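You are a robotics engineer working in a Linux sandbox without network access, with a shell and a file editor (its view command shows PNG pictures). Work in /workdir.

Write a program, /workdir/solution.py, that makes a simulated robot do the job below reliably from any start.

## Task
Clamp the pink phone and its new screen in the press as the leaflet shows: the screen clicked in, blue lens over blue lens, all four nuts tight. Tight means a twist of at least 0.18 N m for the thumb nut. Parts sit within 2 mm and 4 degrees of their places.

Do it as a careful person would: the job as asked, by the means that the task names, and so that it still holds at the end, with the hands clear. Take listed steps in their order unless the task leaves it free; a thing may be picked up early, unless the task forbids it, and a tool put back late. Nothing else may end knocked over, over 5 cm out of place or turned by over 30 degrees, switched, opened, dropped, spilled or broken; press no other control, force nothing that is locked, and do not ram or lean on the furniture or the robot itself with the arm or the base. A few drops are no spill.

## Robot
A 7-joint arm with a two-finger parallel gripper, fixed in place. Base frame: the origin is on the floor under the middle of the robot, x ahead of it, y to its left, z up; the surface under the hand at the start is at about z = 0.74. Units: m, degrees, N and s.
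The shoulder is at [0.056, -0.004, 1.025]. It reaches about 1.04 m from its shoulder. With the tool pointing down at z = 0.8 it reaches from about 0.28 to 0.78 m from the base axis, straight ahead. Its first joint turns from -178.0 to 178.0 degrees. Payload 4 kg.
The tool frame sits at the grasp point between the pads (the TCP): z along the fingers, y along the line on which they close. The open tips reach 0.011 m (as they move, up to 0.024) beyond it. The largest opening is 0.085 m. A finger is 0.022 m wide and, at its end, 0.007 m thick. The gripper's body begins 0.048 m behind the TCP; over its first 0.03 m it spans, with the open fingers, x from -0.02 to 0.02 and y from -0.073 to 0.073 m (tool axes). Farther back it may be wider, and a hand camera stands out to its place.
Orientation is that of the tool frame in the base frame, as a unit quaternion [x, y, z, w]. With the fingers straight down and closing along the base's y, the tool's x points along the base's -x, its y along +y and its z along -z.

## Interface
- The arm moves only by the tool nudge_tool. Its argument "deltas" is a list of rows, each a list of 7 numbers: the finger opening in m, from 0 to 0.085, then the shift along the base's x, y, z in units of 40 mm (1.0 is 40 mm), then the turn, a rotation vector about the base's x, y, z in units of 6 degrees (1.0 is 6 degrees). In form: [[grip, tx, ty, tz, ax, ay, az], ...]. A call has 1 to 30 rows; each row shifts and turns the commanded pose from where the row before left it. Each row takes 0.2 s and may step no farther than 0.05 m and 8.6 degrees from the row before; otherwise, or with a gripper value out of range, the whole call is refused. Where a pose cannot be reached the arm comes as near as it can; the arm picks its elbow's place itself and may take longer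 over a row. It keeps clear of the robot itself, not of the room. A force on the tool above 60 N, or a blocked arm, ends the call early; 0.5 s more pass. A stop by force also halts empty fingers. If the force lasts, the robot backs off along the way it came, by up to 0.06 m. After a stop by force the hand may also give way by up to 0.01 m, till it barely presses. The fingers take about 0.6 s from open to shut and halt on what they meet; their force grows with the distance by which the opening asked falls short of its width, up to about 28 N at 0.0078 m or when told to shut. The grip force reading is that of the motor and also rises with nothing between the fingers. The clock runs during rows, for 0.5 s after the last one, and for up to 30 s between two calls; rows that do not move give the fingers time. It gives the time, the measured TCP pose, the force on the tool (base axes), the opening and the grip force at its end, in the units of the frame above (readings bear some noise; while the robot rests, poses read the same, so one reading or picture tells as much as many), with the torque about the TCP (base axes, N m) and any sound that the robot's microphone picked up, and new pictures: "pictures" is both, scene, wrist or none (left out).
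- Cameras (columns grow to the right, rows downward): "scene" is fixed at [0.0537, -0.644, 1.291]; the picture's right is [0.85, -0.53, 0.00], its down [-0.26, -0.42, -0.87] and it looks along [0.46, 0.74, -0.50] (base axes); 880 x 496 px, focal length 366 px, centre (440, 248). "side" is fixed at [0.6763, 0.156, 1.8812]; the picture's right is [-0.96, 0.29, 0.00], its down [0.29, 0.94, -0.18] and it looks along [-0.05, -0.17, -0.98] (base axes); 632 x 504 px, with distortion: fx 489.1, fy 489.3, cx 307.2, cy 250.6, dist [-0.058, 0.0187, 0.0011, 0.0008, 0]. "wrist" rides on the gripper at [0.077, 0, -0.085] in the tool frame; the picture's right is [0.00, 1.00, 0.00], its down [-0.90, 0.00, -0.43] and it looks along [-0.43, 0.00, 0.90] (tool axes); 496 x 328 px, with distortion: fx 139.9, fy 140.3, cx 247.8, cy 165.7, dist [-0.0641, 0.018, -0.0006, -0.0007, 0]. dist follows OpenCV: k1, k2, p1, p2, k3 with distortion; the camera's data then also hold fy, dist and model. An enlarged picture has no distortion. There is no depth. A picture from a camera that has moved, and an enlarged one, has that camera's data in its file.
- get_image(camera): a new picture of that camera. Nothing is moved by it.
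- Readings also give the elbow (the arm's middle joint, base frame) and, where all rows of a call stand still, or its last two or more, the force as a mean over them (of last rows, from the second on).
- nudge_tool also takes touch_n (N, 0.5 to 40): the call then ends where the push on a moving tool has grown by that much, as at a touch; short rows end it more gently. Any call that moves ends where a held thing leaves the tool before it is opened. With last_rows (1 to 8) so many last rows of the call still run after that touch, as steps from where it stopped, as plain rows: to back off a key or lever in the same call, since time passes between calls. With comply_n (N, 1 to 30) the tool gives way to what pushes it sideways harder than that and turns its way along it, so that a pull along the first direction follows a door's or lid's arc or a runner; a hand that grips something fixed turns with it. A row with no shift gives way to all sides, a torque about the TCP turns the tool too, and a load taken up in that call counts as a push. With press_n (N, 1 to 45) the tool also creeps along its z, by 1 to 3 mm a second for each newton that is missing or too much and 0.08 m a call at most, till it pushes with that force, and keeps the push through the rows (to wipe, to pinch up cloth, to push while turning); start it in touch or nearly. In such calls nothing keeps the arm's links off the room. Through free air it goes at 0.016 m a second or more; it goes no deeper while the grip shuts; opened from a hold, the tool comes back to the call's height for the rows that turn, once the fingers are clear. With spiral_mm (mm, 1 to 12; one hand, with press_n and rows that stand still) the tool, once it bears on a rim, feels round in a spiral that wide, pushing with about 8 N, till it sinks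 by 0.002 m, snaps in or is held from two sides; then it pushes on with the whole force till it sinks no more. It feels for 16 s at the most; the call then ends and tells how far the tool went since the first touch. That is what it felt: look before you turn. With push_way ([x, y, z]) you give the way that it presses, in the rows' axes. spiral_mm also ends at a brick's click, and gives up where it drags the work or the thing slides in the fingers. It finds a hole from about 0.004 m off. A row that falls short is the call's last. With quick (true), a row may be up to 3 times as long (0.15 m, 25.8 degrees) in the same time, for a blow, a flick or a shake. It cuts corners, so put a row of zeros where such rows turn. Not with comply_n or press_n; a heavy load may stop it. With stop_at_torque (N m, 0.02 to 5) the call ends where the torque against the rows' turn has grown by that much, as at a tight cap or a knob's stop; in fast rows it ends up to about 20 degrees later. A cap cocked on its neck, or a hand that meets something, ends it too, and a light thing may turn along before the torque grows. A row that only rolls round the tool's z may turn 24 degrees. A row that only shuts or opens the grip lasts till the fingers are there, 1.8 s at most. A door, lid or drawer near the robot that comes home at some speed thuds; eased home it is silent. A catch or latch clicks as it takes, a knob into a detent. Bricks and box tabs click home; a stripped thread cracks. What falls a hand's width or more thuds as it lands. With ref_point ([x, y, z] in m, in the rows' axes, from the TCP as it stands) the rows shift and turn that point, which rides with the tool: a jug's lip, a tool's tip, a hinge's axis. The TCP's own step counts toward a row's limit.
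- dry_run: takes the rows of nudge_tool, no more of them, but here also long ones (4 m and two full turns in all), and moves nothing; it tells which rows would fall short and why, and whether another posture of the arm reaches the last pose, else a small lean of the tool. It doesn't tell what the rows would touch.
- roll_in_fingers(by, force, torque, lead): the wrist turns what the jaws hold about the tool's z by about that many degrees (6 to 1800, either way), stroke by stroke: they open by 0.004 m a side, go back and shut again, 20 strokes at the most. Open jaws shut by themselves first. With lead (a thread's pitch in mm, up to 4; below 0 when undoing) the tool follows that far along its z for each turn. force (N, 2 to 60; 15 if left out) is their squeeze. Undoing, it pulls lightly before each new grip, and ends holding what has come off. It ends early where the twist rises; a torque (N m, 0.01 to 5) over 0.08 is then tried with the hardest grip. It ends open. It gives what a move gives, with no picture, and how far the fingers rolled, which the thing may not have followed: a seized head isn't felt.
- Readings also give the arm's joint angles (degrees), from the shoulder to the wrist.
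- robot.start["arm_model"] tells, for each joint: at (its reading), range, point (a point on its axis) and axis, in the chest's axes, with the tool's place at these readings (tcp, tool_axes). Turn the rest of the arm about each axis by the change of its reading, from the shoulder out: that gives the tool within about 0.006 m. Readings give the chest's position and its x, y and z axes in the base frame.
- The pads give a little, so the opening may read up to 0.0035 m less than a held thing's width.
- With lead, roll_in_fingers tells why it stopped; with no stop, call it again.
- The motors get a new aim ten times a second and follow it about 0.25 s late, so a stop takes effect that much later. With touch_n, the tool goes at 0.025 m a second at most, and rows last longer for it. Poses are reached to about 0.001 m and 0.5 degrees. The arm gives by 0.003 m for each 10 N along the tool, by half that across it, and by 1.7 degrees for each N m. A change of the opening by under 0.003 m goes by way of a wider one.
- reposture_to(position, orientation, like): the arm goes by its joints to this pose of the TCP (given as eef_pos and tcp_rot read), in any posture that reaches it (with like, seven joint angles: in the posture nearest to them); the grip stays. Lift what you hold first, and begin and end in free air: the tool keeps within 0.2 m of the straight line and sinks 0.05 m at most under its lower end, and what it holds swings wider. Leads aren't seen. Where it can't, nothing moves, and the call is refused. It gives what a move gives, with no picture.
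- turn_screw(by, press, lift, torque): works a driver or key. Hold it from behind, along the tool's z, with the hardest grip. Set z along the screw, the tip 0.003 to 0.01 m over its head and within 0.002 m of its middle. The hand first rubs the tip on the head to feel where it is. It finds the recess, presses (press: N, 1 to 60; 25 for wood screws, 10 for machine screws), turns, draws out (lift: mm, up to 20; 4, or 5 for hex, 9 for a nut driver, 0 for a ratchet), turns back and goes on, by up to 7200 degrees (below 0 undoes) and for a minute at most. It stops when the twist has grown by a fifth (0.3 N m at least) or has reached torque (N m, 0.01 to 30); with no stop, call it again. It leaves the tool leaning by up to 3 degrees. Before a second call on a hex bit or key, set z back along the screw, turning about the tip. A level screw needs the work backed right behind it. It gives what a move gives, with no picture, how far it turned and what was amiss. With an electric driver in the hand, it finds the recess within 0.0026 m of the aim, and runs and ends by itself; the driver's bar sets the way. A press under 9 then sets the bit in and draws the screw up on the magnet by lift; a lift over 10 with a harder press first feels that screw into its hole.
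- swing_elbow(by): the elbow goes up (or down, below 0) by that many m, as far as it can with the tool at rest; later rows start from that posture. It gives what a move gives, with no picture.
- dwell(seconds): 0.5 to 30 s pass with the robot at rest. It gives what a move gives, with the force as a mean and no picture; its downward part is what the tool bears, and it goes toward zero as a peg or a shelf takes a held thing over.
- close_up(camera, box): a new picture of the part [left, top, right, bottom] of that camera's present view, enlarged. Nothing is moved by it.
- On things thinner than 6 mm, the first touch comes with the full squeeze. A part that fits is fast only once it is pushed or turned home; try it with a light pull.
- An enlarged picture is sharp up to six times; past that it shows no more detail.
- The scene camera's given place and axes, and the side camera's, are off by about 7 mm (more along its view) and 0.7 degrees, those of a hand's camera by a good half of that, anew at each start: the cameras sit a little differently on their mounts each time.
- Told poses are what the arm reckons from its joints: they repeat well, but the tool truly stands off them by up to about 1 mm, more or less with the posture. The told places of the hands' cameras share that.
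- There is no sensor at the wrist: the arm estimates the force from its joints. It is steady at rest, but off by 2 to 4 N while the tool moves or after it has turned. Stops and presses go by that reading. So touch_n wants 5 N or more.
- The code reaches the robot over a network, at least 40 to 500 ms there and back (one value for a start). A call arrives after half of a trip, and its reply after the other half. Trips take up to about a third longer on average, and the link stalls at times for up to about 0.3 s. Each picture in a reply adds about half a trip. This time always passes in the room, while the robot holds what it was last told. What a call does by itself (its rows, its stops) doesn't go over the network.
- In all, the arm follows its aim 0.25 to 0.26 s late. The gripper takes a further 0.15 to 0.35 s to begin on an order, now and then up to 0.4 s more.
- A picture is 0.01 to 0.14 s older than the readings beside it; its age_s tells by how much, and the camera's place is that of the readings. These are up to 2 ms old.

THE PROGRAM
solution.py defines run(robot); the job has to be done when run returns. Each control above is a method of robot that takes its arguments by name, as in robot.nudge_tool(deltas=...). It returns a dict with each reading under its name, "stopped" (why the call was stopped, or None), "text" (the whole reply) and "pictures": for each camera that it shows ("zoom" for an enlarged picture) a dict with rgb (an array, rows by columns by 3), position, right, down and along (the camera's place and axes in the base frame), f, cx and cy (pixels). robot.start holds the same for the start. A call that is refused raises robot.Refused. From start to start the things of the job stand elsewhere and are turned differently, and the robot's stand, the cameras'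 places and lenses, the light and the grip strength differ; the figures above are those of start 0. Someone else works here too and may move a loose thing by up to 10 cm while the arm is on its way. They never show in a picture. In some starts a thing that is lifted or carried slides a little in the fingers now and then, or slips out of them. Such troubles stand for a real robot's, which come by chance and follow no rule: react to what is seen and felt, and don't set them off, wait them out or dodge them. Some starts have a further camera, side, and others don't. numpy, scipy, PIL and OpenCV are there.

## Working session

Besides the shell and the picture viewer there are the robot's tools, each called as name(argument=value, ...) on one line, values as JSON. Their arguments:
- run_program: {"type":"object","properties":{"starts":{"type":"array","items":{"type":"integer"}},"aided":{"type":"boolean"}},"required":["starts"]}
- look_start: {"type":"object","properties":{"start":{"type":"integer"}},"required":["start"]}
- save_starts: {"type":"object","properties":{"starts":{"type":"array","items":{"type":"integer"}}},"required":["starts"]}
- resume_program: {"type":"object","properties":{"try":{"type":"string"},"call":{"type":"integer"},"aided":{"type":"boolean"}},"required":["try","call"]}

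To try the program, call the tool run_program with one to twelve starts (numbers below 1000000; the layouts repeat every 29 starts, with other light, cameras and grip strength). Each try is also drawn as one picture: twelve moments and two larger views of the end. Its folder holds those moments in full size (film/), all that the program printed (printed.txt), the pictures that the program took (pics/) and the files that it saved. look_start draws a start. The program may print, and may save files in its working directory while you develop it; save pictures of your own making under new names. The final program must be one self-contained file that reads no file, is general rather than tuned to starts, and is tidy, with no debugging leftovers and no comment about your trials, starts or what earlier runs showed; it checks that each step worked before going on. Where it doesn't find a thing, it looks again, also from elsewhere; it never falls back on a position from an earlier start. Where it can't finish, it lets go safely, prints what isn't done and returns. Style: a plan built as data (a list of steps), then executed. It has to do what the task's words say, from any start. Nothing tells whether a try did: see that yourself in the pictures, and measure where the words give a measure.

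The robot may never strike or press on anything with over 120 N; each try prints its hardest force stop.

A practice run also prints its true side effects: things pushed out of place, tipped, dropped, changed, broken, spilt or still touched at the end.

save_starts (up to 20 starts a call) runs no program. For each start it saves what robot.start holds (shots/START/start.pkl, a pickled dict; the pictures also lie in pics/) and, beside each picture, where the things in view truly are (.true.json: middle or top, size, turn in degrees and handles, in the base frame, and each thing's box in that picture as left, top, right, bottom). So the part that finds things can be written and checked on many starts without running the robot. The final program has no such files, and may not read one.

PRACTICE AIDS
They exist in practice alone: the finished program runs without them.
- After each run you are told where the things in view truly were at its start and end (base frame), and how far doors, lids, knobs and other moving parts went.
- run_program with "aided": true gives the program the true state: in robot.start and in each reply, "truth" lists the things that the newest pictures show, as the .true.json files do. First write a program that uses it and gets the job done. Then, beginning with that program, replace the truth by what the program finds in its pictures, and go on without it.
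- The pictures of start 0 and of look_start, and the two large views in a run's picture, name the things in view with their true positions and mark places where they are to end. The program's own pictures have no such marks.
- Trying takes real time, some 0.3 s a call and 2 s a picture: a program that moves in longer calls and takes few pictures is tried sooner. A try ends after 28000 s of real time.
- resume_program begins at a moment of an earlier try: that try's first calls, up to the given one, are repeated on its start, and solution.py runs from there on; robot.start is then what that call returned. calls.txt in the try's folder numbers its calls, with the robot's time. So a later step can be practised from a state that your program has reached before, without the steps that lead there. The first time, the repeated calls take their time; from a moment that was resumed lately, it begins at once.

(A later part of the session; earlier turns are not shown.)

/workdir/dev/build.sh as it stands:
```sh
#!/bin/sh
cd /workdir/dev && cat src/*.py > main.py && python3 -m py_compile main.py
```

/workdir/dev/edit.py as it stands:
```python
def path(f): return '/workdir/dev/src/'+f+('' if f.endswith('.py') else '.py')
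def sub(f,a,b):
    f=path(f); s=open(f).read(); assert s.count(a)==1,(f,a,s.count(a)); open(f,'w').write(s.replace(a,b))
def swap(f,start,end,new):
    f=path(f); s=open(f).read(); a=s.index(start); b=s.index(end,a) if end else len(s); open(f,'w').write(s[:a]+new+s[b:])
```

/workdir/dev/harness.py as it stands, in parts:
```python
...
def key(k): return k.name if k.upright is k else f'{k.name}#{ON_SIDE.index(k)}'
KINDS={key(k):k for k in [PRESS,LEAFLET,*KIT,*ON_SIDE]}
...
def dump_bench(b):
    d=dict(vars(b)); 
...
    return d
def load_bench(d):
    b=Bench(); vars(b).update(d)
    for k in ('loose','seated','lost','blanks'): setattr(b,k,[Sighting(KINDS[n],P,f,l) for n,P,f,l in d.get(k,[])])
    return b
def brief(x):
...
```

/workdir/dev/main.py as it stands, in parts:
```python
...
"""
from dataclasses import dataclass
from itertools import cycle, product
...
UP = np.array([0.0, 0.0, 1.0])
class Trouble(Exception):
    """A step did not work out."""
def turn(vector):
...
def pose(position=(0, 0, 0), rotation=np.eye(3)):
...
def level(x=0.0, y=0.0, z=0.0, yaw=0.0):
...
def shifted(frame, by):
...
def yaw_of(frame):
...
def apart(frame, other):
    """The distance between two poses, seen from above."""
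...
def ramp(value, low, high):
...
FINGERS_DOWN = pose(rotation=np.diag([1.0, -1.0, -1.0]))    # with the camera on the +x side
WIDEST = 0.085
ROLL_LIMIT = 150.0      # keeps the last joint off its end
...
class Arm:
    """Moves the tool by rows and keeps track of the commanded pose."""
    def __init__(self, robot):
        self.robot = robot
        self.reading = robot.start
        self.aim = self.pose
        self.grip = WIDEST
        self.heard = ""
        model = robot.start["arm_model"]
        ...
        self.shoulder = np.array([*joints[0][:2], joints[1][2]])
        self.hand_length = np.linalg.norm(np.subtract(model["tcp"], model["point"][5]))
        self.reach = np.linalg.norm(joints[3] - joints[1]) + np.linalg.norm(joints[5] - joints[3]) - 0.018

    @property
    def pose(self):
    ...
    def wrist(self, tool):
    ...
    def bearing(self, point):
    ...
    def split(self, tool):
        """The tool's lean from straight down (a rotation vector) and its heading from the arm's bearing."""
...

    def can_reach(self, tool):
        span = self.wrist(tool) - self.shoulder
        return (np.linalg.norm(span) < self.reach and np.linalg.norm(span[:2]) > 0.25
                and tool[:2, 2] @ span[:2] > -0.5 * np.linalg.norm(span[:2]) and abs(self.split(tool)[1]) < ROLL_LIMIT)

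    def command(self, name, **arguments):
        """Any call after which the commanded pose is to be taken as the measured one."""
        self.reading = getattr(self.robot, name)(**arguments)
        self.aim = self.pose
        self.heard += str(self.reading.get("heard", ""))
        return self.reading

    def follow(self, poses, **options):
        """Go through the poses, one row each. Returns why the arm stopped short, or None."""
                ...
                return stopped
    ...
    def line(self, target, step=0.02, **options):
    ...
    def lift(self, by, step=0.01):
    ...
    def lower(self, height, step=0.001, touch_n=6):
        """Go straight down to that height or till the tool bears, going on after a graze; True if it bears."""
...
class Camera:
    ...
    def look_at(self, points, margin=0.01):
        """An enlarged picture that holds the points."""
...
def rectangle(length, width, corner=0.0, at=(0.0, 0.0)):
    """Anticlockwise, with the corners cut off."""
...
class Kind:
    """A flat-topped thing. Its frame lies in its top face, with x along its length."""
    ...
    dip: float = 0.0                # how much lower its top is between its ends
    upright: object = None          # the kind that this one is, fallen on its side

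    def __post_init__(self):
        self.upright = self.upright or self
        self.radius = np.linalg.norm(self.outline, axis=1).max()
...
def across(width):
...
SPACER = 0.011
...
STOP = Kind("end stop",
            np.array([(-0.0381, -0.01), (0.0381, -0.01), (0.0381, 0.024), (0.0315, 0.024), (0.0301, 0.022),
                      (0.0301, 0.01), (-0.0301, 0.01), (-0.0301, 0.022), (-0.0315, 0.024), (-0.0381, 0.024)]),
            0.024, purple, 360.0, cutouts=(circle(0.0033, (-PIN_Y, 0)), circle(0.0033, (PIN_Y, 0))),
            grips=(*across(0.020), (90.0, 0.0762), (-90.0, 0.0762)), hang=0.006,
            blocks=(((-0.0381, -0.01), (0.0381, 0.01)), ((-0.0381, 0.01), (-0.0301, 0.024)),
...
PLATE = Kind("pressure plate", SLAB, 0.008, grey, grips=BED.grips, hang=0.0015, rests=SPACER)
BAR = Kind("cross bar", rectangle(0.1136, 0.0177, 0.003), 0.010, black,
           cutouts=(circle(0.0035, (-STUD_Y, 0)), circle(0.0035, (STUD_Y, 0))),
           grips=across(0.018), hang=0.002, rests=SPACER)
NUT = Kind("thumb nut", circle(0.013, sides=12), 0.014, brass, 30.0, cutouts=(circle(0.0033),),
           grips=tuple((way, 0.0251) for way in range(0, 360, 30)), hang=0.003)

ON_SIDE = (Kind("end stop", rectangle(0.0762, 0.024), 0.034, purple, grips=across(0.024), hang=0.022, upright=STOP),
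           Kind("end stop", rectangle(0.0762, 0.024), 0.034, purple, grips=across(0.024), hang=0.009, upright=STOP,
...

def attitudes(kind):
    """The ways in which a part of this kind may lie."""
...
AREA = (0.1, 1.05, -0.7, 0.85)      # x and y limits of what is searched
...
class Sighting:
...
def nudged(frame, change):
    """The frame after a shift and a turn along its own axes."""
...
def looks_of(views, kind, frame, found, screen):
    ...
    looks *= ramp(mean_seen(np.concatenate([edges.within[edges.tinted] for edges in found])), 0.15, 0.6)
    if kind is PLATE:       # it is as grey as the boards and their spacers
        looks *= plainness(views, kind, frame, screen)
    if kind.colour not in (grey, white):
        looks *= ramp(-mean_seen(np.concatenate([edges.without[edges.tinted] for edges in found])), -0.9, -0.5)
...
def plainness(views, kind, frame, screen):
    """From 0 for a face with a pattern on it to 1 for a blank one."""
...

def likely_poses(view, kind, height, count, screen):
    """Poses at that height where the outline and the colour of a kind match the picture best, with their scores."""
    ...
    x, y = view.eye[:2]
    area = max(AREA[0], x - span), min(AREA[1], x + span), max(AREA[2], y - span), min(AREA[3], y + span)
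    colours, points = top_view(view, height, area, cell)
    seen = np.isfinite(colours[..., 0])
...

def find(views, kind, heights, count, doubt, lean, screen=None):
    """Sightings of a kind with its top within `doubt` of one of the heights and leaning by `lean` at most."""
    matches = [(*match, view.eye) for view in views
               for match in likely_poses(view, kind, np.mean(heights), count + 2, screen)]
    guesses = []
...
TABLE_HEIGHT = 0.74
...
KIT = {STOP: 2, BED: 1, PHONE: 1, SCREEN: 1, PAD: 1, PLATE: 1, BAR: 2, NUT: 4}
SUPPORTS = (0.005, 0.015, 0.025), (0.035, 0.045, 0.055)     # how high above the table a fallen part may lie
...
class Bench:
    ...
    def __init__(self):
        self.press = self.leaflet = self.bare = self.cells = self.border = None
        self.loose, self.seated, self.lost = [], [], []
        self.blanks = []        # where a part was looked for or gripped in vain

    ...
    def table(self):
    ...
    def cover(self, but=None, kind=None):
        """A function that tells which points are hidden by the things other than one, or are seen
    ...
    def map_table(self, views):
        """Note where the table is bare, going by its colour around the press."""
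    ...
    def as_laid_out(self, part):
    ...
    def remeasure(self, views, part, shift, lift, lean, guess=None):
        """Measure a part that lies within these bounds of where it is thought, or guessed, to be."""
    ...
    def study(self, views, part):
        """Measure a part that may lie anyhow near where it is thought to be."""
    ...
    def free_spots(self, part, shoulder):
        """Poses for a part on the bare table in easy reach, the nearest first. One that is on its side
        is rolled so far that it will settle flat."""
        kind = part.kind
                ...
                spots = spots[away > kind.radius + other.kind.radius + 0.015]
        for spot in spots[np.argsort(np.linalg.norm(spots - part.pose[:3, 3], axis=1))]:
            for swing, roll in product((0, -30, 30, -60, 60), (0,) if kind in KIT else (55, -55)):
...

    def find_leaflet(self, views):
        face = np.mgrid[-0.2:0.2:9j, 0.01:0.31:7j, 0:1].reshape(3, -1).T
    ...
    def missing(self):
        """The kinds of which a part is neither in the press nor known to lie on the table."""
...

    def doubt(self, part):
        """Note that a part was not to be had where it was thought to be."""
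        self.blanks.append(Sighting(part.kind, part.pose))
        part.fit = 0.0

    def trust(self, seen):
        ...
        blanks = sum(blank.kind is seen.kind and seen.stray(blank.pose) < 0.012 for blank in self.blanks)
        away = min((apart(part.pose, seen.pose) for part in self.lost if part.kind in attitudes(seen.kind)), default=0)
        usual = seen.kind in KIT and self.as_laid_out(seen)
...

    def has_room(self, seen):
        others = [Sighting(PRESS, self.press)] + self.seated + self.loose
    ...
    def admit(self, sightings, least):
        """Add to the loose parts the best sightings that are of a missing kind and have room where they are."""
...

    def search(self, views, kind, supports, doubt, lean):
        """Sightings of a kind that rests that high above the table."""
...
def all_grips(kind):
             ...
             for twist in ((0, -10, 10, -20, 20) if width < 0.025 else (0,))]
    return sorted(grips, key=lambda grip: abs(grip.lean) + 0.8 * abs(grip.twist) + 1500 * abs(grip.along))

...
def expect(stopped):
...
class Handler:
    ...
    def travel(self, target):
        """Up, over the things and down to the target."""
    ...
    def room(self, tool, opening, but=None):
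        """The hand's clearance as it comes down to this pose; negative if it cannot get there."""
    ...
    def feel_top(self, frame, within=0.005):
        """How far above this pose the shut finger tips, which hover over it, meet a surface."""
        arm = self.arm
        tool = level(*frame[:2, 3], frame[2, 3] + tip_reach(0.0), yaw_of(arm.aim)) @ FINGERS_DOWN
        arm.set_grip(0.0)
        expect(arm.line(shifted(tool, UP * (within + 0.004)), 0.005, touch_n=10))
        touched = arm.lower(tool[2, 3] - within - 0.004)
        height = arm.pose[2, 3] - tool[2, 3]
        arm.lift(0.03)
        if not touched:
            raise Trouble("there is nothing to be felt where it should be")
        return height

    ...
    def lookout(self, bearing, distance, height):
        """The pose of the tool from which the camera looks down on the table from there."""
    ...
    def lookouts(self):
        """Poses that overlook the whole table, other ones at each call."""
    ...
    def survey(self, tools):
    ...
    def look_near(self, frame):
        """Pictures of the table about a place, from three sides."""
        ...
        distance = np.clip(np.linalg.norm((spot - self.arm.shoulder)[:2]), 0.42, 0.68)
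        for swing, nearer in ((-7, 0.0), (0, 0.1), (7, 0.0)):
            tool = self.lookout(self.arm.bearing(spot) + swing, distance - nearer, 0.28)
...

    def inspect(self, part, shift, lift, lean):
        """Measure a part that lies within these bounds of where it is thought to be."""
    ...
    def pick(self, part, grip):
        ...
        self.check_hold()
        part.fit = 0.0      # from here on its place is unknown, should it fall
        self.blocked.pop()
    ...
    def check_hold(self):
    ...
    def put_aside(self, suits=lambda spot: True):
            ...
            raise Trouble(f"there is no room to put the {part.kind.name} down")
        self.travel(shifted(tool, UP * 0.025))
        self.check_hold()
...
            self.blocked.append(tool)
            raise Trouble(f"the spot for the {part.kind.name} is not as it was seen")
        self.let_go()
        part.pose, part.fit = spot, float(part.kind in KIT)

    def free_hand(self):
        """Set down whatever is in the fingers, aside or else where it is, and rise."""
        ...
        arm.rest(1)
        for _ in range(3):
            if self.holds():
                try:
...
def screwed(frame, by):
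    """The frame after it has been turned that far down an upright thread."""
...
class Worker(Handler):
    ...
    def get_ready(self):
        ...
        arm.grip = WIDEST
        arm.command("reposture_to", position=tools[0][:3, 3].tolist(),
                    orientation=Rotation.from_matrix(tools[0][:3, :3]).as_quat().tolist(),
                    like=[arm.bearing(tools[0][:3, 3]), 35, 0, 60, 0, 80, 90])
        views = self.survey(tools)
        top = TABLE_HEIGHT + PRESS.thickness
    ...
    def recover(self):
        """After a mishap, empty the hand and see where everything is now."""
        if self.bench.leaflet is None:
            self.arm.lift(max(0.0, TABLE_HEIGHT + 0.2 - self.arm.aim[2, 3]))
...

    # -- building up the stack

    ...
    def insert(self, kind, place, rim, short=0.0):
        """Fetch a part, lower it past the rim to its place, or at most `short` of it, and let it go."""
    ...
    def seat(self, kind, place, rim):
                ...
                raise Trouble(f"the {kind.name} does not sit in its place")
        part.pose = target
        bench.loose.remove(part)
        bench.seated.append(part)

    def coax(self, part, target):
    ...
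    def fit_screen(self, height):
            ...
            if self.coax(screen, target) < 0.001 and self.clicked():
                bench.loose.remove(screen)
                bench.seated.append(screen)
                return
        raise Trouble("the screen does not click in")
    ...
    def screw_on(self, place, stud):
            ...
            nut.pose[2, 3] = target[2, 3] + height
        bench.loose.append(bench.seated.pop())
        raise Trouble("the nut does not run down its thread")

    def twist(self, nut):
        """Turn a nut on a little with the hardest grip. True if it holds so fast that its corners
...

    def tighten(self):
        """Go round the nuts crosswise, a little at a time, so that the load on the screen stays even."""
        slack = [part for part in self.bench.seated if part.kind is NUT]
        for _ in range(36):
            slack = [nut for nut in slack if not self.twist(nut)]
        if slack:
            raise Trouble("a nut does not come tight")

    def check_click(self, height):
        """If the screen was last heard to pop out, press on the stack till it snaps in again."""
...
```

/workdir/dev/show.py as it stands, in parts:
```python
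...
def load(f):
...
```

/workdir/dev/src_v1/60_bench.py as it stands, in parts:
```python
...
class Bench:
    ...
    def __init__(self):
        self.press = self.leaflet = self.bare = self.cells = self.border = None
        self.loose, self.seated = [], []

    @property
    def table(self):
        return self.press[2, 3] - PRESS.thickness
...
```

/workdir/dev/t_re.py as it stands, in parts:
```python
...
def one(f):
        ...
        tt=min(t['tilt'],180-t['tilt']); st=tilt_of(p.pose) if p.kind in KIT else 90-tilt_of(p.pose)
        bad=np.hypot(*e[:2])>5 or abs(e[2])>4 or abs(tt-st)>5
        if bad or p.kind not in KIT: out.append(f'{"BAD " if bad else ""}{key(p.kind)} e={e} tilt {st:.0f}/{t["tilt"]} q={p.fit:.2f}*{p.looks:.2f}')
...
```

View /tmp/a.png

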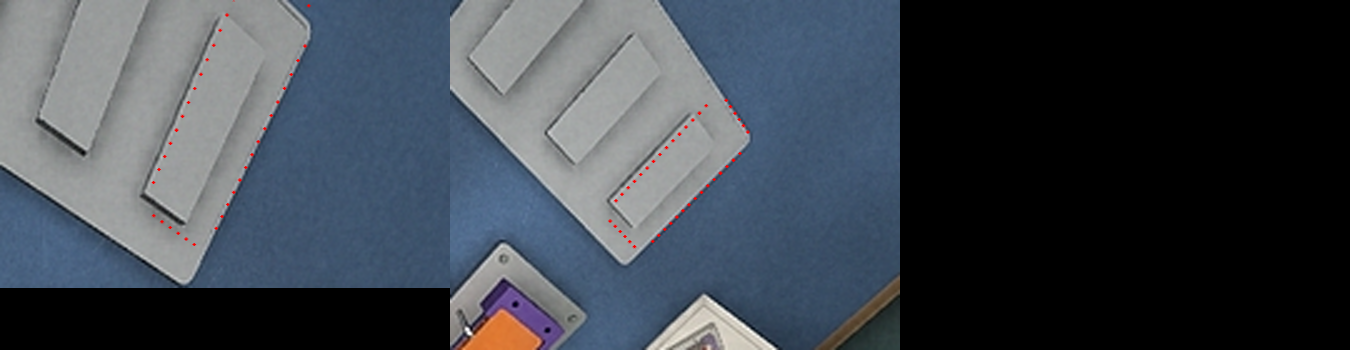

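```bash
cd /workdir/dev; cat > /tmp/e5.py <<'EOF'
import sys; sys.path.insert(0,'/workdir/dev')
from edit import *
# plainness back to the search alone
sub('50_fit','''    if kind is PLATE:       # it is as grey as the boards and their spacers
        looks *= plainness(views, kind, frame, screen)
''','')
# search area
sub('50_fit','def likely_poses(view, kind, height, count, screen):','def likely_poses(view, kind, height, count, screen, area):')
sub('50_fit','''    area = max(AREA[0], x - span), min(AREA[1], x + span), max(AREA[2], y - span), min(AREA[3], y + span)
''','''    area = max(area[0], x - span), min(area[1], x + span), max(area[2], y - span), min(area[3], y + span)
    if min(area[1] - area[0], area[3] - area[2]) < 0.03:
        return []
''')
sub('50_fit','def find(views, kind, heights, count, doubt, lean, screen=None):','def find(views, kind, heights, count, doubt, lean, screen=None, area=AREA):')
sub('50_fit','count + 2, screen)]','count + 2, screen, area)]')
# bench
sub('60_bench','''        self.loose, self.seated, self.lost = [], [], []
''','''        self.loose, self.seated = [], []
        self.known = []         # the loose parts as they were before the present stock-taking
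        self.last = None        # the part being dealt with, where it was last held or expected
''')
sub('60_bench','''        self.blanks.append(Sighting(part.kind, part.pose))
        part.fit = 0.0
''','''        self.blanks.append(Sighting(part.kind, part.pose))
        self.last, part.fit = self.last or part, 0.0
''')
swap('60_bench','        away = min(','    def has_room','''        away = min((apart(part.pose, seen.pose) for part in [*self.known, self.last]
                    if part and part.kind in attitudes(seen.kind)), default=0.0)
        usual = seen.kind in KIT and self.as_laid_out(seen)
        return (seen.quality + 0.1 * usual) * 0.7 ** blanks * (1 - 0.5 * ramp(away, 0.11, 0.2))

''')
swap('60_bench','    def search(',None,'''    def search(self, views, kind, supports, doubt, lean, area=AREA):
        """Sightings of a kind that rests that high above the table."""
        heights, screen = np.add(supports, self.table + kind.thickness), self.cover(kind=kind)
        sightings = find(views, kind, heights, KIT[kind.upright], doubt, lean, screen, area)
        for seen in sightings if kind is PLATE else ():     # it is as grey as the boards and their spacers
            seen.looks *= plainness(views, kind, seen.pose, screen)
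        return sightings

    def search_near(self, views, kind, frame):
        """Sightings of a kind that lies anyhow near this pose, the two likeliest measured with care."""
        area = np.repeat(frame[:2, 3], 2) + np.array([-1, 1, -1, 1]) * (0.13 + kind.radius)
        leads = [seen for supports in SUPPORTS for seen in self.search(views, kind, supports, 0.006, 10.0, area)]
        leads = sorted(filter(self.has_room, leads), key=self.trust, reverse=True)
        found = [self.study(views, lead) for lead in leads[:1]]
        if found and found[0].quality < 0.75:
            found += [self.study(views, lead) for lead in [lead for lead in leads
                                                           if apart(lead.pose, leads[0].pose) > 0.015][:1]]
        return found

    def take_stock(self, views):
        """Find the parts that are not yet in the press: as last seen, lying flat, or wherever one may have fallen."""
        self.known, self.loose = [part for part in self.loose if part.quality], []
        self.admit([self.remeasure(views, part, 0.006, 0.002, 0.3) for part in self.known], 0.55)
        found = [seen for kind in self.missing() for seen in self.search(views, kind, (0.0, SPACER), 0.002, 0.0)]
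        for kind in attitudes(self.last.kind) if self.last else ():
            self.admit(found, 0.86)
            if kind.upright in self.missing():
                found += self.search_near(views, kind, self.last.pose)
        self.admit(found, 0.55)
        self.admit([Sighting(part.kind, part.pose, 0.5, 0.5) for part in self.known], 0.0)
        self.admit(found, 0.25)
''')
swap('60_bench','        for spot in spots[np.argsort','    def find_leaflet','''        spots = spots[np.argsort(np.linalg.norm(spots - part.pose[:3, 3], axis=1))]
        for rolls in ({kind.roll, -kind.roll}, {0.0}):
            for spot, swing, roll in product(spots, (0, -30, 30, -60, 60, 90), rolls):
                frame = nudged(level(*spot, yaw_of(part.pose) + swing), (0, 0, 0, roll, 0, 0))
                yield shifted(frame, UP * (self.table + (0.02 if roll else 0.0) - Sighting(kind, frame).lowest))

''')
sub('60_bench','''is rolled so far that it will settle flat."""''','''is rolled so far that it will settle flat, or else left as it lies."""''')
# kinds
sub('40_kinds','''    upright: object = None          # the kind that this one is, fallen on its side
''','''    upright: object = None          # the kind that this one is, fallen on its side
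    roll: float = 0.0               # how far it then has to be rolled to settle flat
    lean: float = 0.0               # of the hand that takes it, to leave room for that
''')
swap('40_kinds','ON_SIDE = (','def attitudes','''STOP_ON_EARS = Kind("end stop", rectangle(0.0762, 0.024), 0.034, purple, grips=(*STOP.grips[2:], *across(0.024)),
                    hang=0.02, upright=STOP, roll=75.0, lean=-30.0)
ON_SIDE = (STOP_ON_EARS, replace(STOP_ON_EARS, dip=0.014, hang=0.009),
           Kind("cross bar", rectangle(0.1136, 0.010), 0.0177, black, grips=across(0.010), hang=0.009,
                upright=BAR, roll=55.0),
           Kind("thumb nut", rectangle(0.020, 0.014), 0.022, brass, grips=across(0.014), hang=0.012,
                upright=NUT, roll=55.0))


''')
sub('00_head','from dataclasses import dataclass','from dataclasses import dataclass, replace')
sub('65_grip','key=lambda grip: abs(grip.lean) +','key=lambda grip: abs(grip.lean - kind.lean) +')
# arm
sub('20_arm','''        self.reach = np.linalg.norm(joints[3] - joints[1]) + np.linalg.norm(joints[5] - joints[3]) - 0.018
''','''        self.upper_arm, self.forearm = np.linalg.norm(np.diff(joints[1:6:2], axis=0), axis=1)
''')
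swap('20_arm','    def can_reach','    def command','''    def can_reach(self, tool):
        """Whether the arm gets there with its wrist neither straight, nor folded or rolled to its end."""
        span = self.wrist(tool) - self.shoulder
        far, out = np.linalg.norm(span), np.linalg.norm(span[:2])
        if far > self.upper_arm + self.forearm - 0.018 or out < 0.25:
            return False
        ahead, aside, up = tool[:3, 2] @ turn(UP * self.bearing(self.wrist(tool)))
        sag = np.arccos((far ** 2 + self.forearm ** 2 - self.upper_arm ** 2) / (2 * far * self.forearm))
        bend = np.degrees(np.arctan2(span[2], out) - sag - np.arctan2(up, ahead))
        return 8 < bend < 112 and abs(self.split(tool)[1]) + np.degrees(np.arcsin(abs(aside))) < ROLL_LIMIT

''')
sub('20_arm','''    def follow(self''','''    def reposture(self, tool):
        """Go to this pose by the joints, with the elbow up and the wrist bent down."""
        self.command("reposture_to", position=tool[:3, 3].tolist(),
                     orientation=Rotation.from_matrix(tool[:3, :3]).as_quat().tolist(),
                     like=[self.bearing(tool[:3, 3]), 35, 0, 60, 0, 80, 90])

    def follow(self''')
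swap('75_build','        arm.command("reposture_to"','        views = self.survey(tools)','''        arm.reposture(tools[0])
''')
swap('75_build','        if self.bench.leaflet is None:','    # -- building','''        arm = self.arm
        if self.bench.leaflet is not None:
            self.free_hand()
        if self.bench.leaflet is None or arm.reading["joint angles"][5] < 0:
            arm.lift(max(0.0, TABLE_HEIGHT + 0.25 - arm.aim[2, 3]), 0.02)
            arm.reposture(self.lookout(arm.bearing(arm.aim[:3, 3]), 0.45, 0.4))
        if self.bench.leaflet is not None:
            self.look_round()

''')
# handler
swap('70_work','        for swing, nearer in','    def inspect','''        for aside, nearer in ((-0.01, 0.0), (0.05, 0.1), (0.11, 0.0)):
            tool = self.lookout(self.arm.bearing(spot) + np.degrees(aside / distance), distance - nearer, 0.3)
            if self.room(tool, WIDEST) > 0.015:
                self.travel(tool)
                yield self.camera.look_at(spot[None], 0.15)

    def look_round(self):
        """Look closely where a part was lost and over the whole table; again from elsewhere if one is missing."""
        bench, self.arm.grip = self.bench, WIDEST
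        for _ in range(2):
            close = list(self.look_near(bench.last.pose)) if bench.last else []
            tools = self.lookouts()
            self.travel(tools[0])
            wide = self.survey(tools)
            bench.map_table(wide)
            bench.take_stock(wide + close)
            if not bench.missing():
                break

''')
sub('70_work','''        part.fit = 0.0      # from here on its place is unknown, should it fall''','''        bench.last, part.fit = part, 0.0        # from here on its place is unknown, should it fall''')
sub('70_work','''        if not arm.lower(tool[2, 3] - 0.025, 0.002) or arm.pose[2, 3] - tool[2, 3] > 0.013:
            self.blocked.append(tool)
            raise Trouble(f"the spot for the {part.kind.name} is not as it was seen")
''','''        if not arm.lower(tool[2, 3] - 0.032, 0.002) or arm.pose[2, 3] - tool[2, 3] > 0.013:
            raise Trouble(f"the spot for the {part.kind.name} is not as it was seen")
        self.check_hold()
        self.blocked.pop()
''')
sub('70_work','''        self.travel(shifted(tool, UP * 0.025))
        self.check_hold()
''','''        self.blocked.append(tool)
        self.travel(shifted(tool, UP * 0.025))
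        self.check_hold()
''')
sub('60_bench','''    def doubt(self, part):''','''    def note_seated(self, part):
        self.loose.remove(part)
        self.seated.append(part)
        self.last = None

    def doubt(self, part):''')
sub('75_build','''        part.pose = target
        bench.loose.remove(part)
        bench.seated.append(part)
''','''        part.pose = target
        bench.note_seated(part)
''')
sub('75_build','''                bench.loose.remove(screen)
                bench.seated.append(screen)
''','''                bench.note_seated(screen)
''')
sub('75_build','''        bench.loose.append(bench.seated.pop())
''','''        bench.doubt(bench.seated.pop())
''')
sub('75_build','''        for _ in range(3):
            expect(arm.line(screwed(arm.aim, 10)))''','''        for _ in range(7):
            expect(arm.line(screwed(arm.aim, 10)))''')
swap('75_build','    def tighten','    def check_click','''    def tighten(self):
        """Go round the nuts crosswise, to keep the load even, till all four hold fast in the same round."""
        nuts = [part for part in self.bench.seated if part.kind is NUT]
        for _ in range(20):
            if all([self.twist(nut) for nut in nuts]):
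                return
        raise Trouble("a nut does not come tight")

''')
s=open('/workdir/dev/harness.py').read()
s=s.replace("for k in ('loose','seated','lost','blanks'): d[k]=[(key(p.kind),p.pose.copy(),p.fit,p.looks) for p in d[k]]","d['last']=[b.last] if b.last else []\n    for k in ('loose','seated','known','blanks','last'): d[k]=[(key(p.kind),p.pose.copy(),p.fit,p.looks) for p in d[k]]")
s=s.replace("""    for k in ('loose','seated','lost','blanks'): setattr(b,k,[Sighting(KINDS[n],P,f,l) for n,P,f,l in d.get(k,[])])
""","""    for k in ('loose','seated','lost','known','blanks','last'): setattr(b,k,[Sighting(KINDS[n],P,f,l) for n,P,f,l in d.get(k,[])])
    b.last=next(iter(b.last if 'last' in d else [p for p in b.loose+b.lost if not p.quality]),None)
""")
open('/workdir/dev/harness.py','w').write(s)
EOF
python3 /tmp/e5.py && sh build.sh; export OMP_NUM_THREADS=1 OPENBLAS_NUM_THREADS=1
sed -i 's/bad=np.hypot(\*e\[:2\])>5 /bad=np.hypot(*e[:2])>7 /' t_re.py
cat > /tmp/r.py <<'EOF'
import sys; sys.path.insert(0,'/workdir/dev')
from harness import *
st=pickle.load(open('/workdir/shots/0/start.pkl','rb'))
class R: start=st
a=Arm(R); print(a.upper_arm,a.forearm,a.hand_length)
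for r in (0.3,0.32,0.34,0.4,0.5,0.6,0.7,0.8,0.9,0.97):
    ok=[l for l in range(-60,70,3) if a.can_reach(pose((r,0,0.765),turn((0,-l,0))@FINGERS_DOWN[:3,:3]))]
    print(r,ok[:1],ok[-1:])
EOF
python3 /tmp/r.py; timeout 500 python3 t_re.py '026_start60/stock[1-6]' '026_start60/stock10' '026_start43/stock[12]' '026_start42/stock[1-9]' '026_start62/stock[1-9]'
```

```text
0.4208216962087387 0.3144947058377931 0.30950008077543373
0.3 [-60] [-3]
0.32 [-60] [0]
0.34 [-60] [0]
0.4 [-60] [6]
0.5 [-51] [12]
0.6 [-33] [18]
0.7 [-12] [24]
0.8 [6] [33]
0.9 [24] [42]
0.97 [39] [48]
026_start60/stock2 9s miss ['silicone bed'] 
026_start60/stock6 31s miss [] BAD pressure plate e=[ 240.4 -382.     2.1] tilt 0/0 q=0.73*1.00
026_start43/stock1 94s miss [] end stop#1 e=[-0.3 -1.3  0. ] tilt 85/87 q=0.95*1.00
026_start43/stock2 107s miss [] end stop#1 e=[-0.  -1.4 -0.5] tilt 89/90 q=0.97*1.00 | BAD thumb nut e=[  19.8 -126.9   11.2] tilt 0/0 q=0.64*0.65
026_start62/stock1 7s miss [] BAD thumb nut e=[ 409.  -188.6   10.7] tilt 0/0 q=0.70*0.98
026_start62/stock2 26s miss [] BAD thumb nut e=[ 409.  -188.6   10.7] tilt 0/0 q=0.50*0.50
026_start62/stock5 23s miss [] BAD thumb nut e=[ 408.2 -188.8   11. ] tilt 0/0 q=0.71*1.00
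ok 13 cpu mean/max 15.692307692307692 46
```

```bash
cd /workdir; ls; ls dev dev/src; wc -l dev/src/*.py; cat dev/src/00_head.py dev/src/10_geom.py dev/src/20_arm.py
```

```text
dev
pics
runs
shots
solution.py
start0
dev:
__pycache__
build.sh
cal0.npy
cal0.py
cal1.npy
cal1.py
ctx.sh
dev_solution.py
edit.py
exp_nut023.py
harness.py
lib0.py
main.py
mont.py
prof.py
show.py
showall.py
src
src_v1
src_v2
src_v3
t_board.py
t_case.py
t_col.py
t_drop.py
t_find.py
t_ghost.py
t_hand.py
t_ins.py
t_nut.py
t_plate.py
t_re.py
t_reach.py
t_slip.py
t_stock.py
truth.py
tw.py
vis0.py

dev/src:
00_head.py
10_geom.py
20_arm.py
30_cam.py
40_kinds.py
50_fit.py
60_bench.py
65_grip.py
70_work.py
75_build.py
80_plan.py
   15 dev/src/00_head.py
   70 dev/src/10_geom.py
  170 dev/src/20_arm.py
   80 dev/src/30_cam.py
  172 dev/src/40_kinds.py
  302 dev/src/50_fit.py
  217 dev/src/60_bench.py
   44 dev/src/65_grip.py
  268 dev/src/70_work.py
  243 dev/src/75_build.py
   47 dev/src/80_plan.py
 1628 total
"""Clamp a phone and its new screen in the screen press, in the order of the leaflet.

The hand camera surveys the table and is calibrated on the press. Each part is then measured by its
edges before it is gripped, again in the fingers together with the press, and once more after it has
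been let go. Lengths are in m, angles in degrees; poses are 4 x 4 matrices.
"""
from dataclasses import dataclass, replace
from itertools import cycle, product

import cv2
import numpy as np
from scipy.ndimage import gaussian_filter1d, maximum_filter1d
from scipy.optimize import least_squares
from scipy.spatial.transform import Rotation


# ---------------------------------------------------------------- poses

UP = np.array([0.0, 0.0, 1.0])


class Trouble(Exception):
    """A step did not work out."""


def turn(vector):
    return Rotation.from_rotvec(vector, degrees=True).as_matrix()


def turn_of(matrix):
    return Rotation.from_matrix(matrix[:3, :3]).as_rotvec(degrees=True)


def pose(position=(0, 0, 0), rotation=np.eye(3)):
    result = np.eye(4)
    result[:3, :3], result[:3, 3] = rotation, position
    return result


def level(x=0.0, y=0.0, z=0.0, yaw=0.0):
    return pose((x, y, z), turn(UP * yaw))


def shifted(frame, by):
    return pose(frame[:3, 3] + by, frame[:3, :3])


def inverse(frame):
    return pose(-frame[:3, :3].T @ frame[:3, 3], frame[:3, :3].T)


def carry(frame, points):
    return np.asarray(points) @ frame[:3, :3].T + frame[:3, 3]


def yaw_of(frame):
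    return np.degrees(np.arctan2(frame[1, 0], frame[0, 0]))


def tilt_of(frame):
    return np.degrees(np.arccos(min(1.0, abs(frame[2, 2]))))


def wrap(angle, period=360.0):
    return (angle + period / 2) % period - period / 2


def gap(frame, other):
    """Shift and rotation vector, in base axes, that take one pose to the other."""
    return other[:3, 3] - frame[:3, 3], turn_of(other[:3, :3] @ frame[:3, :3].T)


def apart(frame, other):
    """The distance between two poses, seen from above."""
    return np.linalg.norm(frame[:2, 3] - other[:2, 3])


def between(frame, other, share):
    shift, rotation = gap(frame, other)
    return pose(frame[:3, 3] + share * shift, turn(share * rotation) @ frame[:3, :3])


def ramp(value, low, high):
    return np.clip((value - low) / (high - low), 0.0, 1.0)


# ---------------------------------------------------------------- the arm

FINGERS_DOWN = pose(rotation=np.diag([1.0, -1.0, -1.0]))    # with the camera on the +x side
WIDEST = 0.085
ROLL_LIMIT = 150.0      # keeps the last joint off its end


def tip_reach(opening):
    """How far the finger tips stand beyond the TCP; they swing on links as they close."""
    link = 0.05715
    return 0.0241 - link + np.sqrt(link ** 2 - (opening / 2 - 0.0055) ** 2)


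def hand_boxes(opening):
    """The hand as boxes (lowest corner, highest corner) in the tool frame, the fingers' first."""
    tip, inner = tip_reach(opening), opening / 2
    boxes = []
    for half, near, far, back, front in ((0.011, inner, inner + 0.008, tip - 0.02, tip),
                                         (0.012, inner, inner + 0.015, tip - 0.045, tip - 0.02),
                                         (0.020, inner / 2, inner + 0.032, -0.08, tip - 0.042)):
        boxes += [((-half, near, back), (half, far, front)), ((-half, -far, back), (half, -near, front))]
    boxes += [((-0.020, -0.066, -0.10), (0.020, 0.066, -0.048)),     # palm and knuckles
              ((-0.045, -0.047, -0.31), (0.045, 0.047, -0.065)),     # wrist
              ((0.030, -0.047, -0.18), (0.100, 0.047, -0.065))]      # camera
    return np.array(boxes)


class Arm:
    """Moves the tool by rows and keeps track of the commanded pose."""

    def __init__(self, robot):
        self.robot = robot
        self.reading = robot.start
        self.aim = self.pose
        self.grip = WIDEST
        self.heard = ""
        model = robot.start["arm_model"]
        joints = np.array(model["point"]) @ np.array(robot.start["chest axes"]) + robot.start["chest position"]
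        self.shoulder = np.array([*joints[0][:2], joints[1][2]])
        self.hand_length = np.linalg.norm(np.subtract(model["tcp"], model["point"][5]))
        self.upper_arm, self.forearm = np.linalg.norm(np.diff(joints[1:6:2], axis=0), axis=1)

    @property
    def pose(self):
        return pose(self.reading["eef_pos"], Rotation.from_quat(self.reading["tcp_rot"]).as_matrix())

    @property
    def opening(self):
        return self.reading["grip_width"]

    def wrist(self, tool):
        return tool[:3, 3] - self.hand_length * tool[:3, 2]

    def bearing(self, point):
        return np.degrees(np.arctan2(point[1] - self.shoulder[1], point[0] - self.shoulder[0]))

    def split(self, tool):
        """The tool's lean from straight down (a rotation vector) and its heading from the arm's bearing."""
        axis = np.cross(-UP, tool[:3, 2])
        sine = np.linalg.norm(axis)
        lean = axis / max(sine, 1e-9) * np.degrees(np.arctan2(sine, -tool[2, 2]))
        return lean, wrap(yaw_of(turn(-lean) @ tool[:3, :3]) - self.bearing(self.wrist(tool)))

    def can_reach(self, tool):
        """Whether the arm gets there with its wrist neither straight, nor folded or rolled to its end."""
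        span = self.wrist(tool) - self.shoulder
        far, out = np.linalg.norm(span), np.linalg.norm(span[:2])
        if far > self.upper_arm + self.forearm - 0.018 or out < 0.25:
            return False
        ahead, aside, up = tool[:3, 2] @ turn(UP * self.bearing(self.wrist(tool)))
        sag = np.arccos((far ** 2 + self.forearm ** 2 - self.upper_arm ** 2) / (2 * far * self.forearm))
        bend = np.degrees(np.arctan2(span[2], out) - sag - np.arctan2(up, ahead))
        return 8 < bend < 112 and abs(self.split(tool)[1]) + np.degrees(np.arcsin(abs(aside))) < ROLL_LIMIT

    def command(self, name, **arguments):
        """Any call after which the commanded pose is to be taken as the measured one."""
        self.reading = getattr(self.robot, name)(**arguments)
        self.aim = self.pose
        self.heard += str(self.reading.get("heard", ""))
        return self.reading

    def reposture(self, tool):
        """Go to this pose by the joints, with the elbow up and the wrist bent down."""
        self.command("reposture_to", position=tool[:3, 3].tolist(),
                     orientation=Rotation.from_matrix(tool[:3, :3]).as_quat().tolist(),
                     like=[self.bearing(tool[:3, 3]), 35, 0, 60, 0, 80, 90])

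    def follow(self, poses, **options):
        """Go through the poses, one row each. Returns why the arm stopped short, or None."""
        for first in range(0, len(poses), 30):
            path = [self.aim, *poses[first:first + 30]]
            rows = [[self.grip, *(shift / 0.04).tolist(), *(rotation / 6).tolist()]
                    for shift, rotation in map(gap, path, path[1:])]
            self.reading = self.robot.nudge_tool(deltas=rows, **options)
            self.aim, stopped = path[-1], self.reading["stopped"]
            self.heard += str(self.reading.get("heard", ""))
            if stopped and "on the row's line" in stopped:
                self.aim = min((between(start, end, share) for start, end in zip(path, path[1:])
                                for share in np.linspace(0, 1, 11)),
                               key=lambda frame: np.linalg.norm(gap(frame, self.pose)[0]))
                return stopped
            if stopped or any(key.startswith("out of reach") for key in self.reading):
                self.aim = self.pose
                return stopped or "out of reach"
        return None

    def line(self, target, step=0.02, **options):
        shift, rotation = gap(self.aim, target)
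        count = max(1, int(np.ceil(max(np.linalg.norm(shift) / step, np.linalg.norm(rotation) / 5))))
        return self.follow([between(self.aim, target, (row + 1) / count) for row in range(count)], **options)

    def rest(self, rows=2, **options):
        return self.follow([self.aim] * rows, **options)

    def lift(self, by, step=0.01):
        return self.line(shifted(self.aim, UP * by), step)

    def lower(self, height, step=0.001, touch_n=6):
        """Go straight down to that height or till the tool bears, going on after a graze; True if it bears."""
        for _ in range(8):
            before = self.pose[2, 3]
            if not self.line(shifted(self.aim, UP * (height - self.aim[2, 3])), step, touch_n=touch_n):
                return False
            if before - self.pose[2, 3] < 0.0006:
                break
        return True

    def trim(self):
        """In free air, take up half of the difference between the measured and the commanded pose."""
        self.aim = between(self.aim, self.pose, 0.5)

    def settle(self, target, radius, within=0.0004):
        """Come so near the target that no point within the radius is off by more; the joints stick a little."""
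        stopped = self.line(target, 0.005, touch_n=10)
        for attempt in range(12):
            shift, rotation = gap(self.pose, target)
            off = max(np.linalg.norm(shift[:2]) + radius * abs(np.radians(rotation[2])), abs(shift[2]) * 0.7)
            if stopped or off < within * (1 + attempt / 10):
                break
            self.trim()
            stopped = self.line(target)
        return stopped

        self.grip = float(np.clip(opening, 0.0, WIDEST))
        self.rest(3)

    def sweep_path(self, stations, step=0.04):
        """Poses through the stations with the wrist on straight lines, the hand rolling the way its joint allows."""
        poses, roll = [], self.reading["joint angles"][6]
        for start, target in zip(stations, stations[1:]):
            (lean0, heading0), (lean1, heading1) = self.split(start), self.split(target)
            heading0 = roll + wrap(heading0 - roll)
            roll = heading0 + wrap(heading1 - heading0) if np.allclose(start[:3, :3], target[:3, :3]) else heading1
            wrist0, wrist1 = self.wrist(start), self.wrist(target)
            yaw0, yaw1 = heading0 + self.bearing(wrist0), roll + self.bearing(wrist1)
            tipping = np.linalg.norm(lean1 - lean0)
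            size = max(np.linalg.norm(wrist1 - wrist0) + self.hand_length * np.radians(tipping),
                       (abs(yaw1 - yaw0) + tipping) * 0.005)
            count = max(1, int(np.ceil(size / step)))
            for part in (np.arange(count) + 0.5) / count:
                rotation = turn(lean0 + part * (lean1 - lean0)) @ turn(UP * (yaw0 + part * (yaw1 - yaw0)))
                rotation = rotation @ FINGERS_DOWN[:3, :3]
                poses.append(pose(wrist0 + part * (wrist1 - wrist0) + self.hand_length * rotation[:, 2], rotation))
            poses.append(target)
        return poses

    def sweep(self, target):
        return self.follow(self.sweep_path([self.aim, target]))
```

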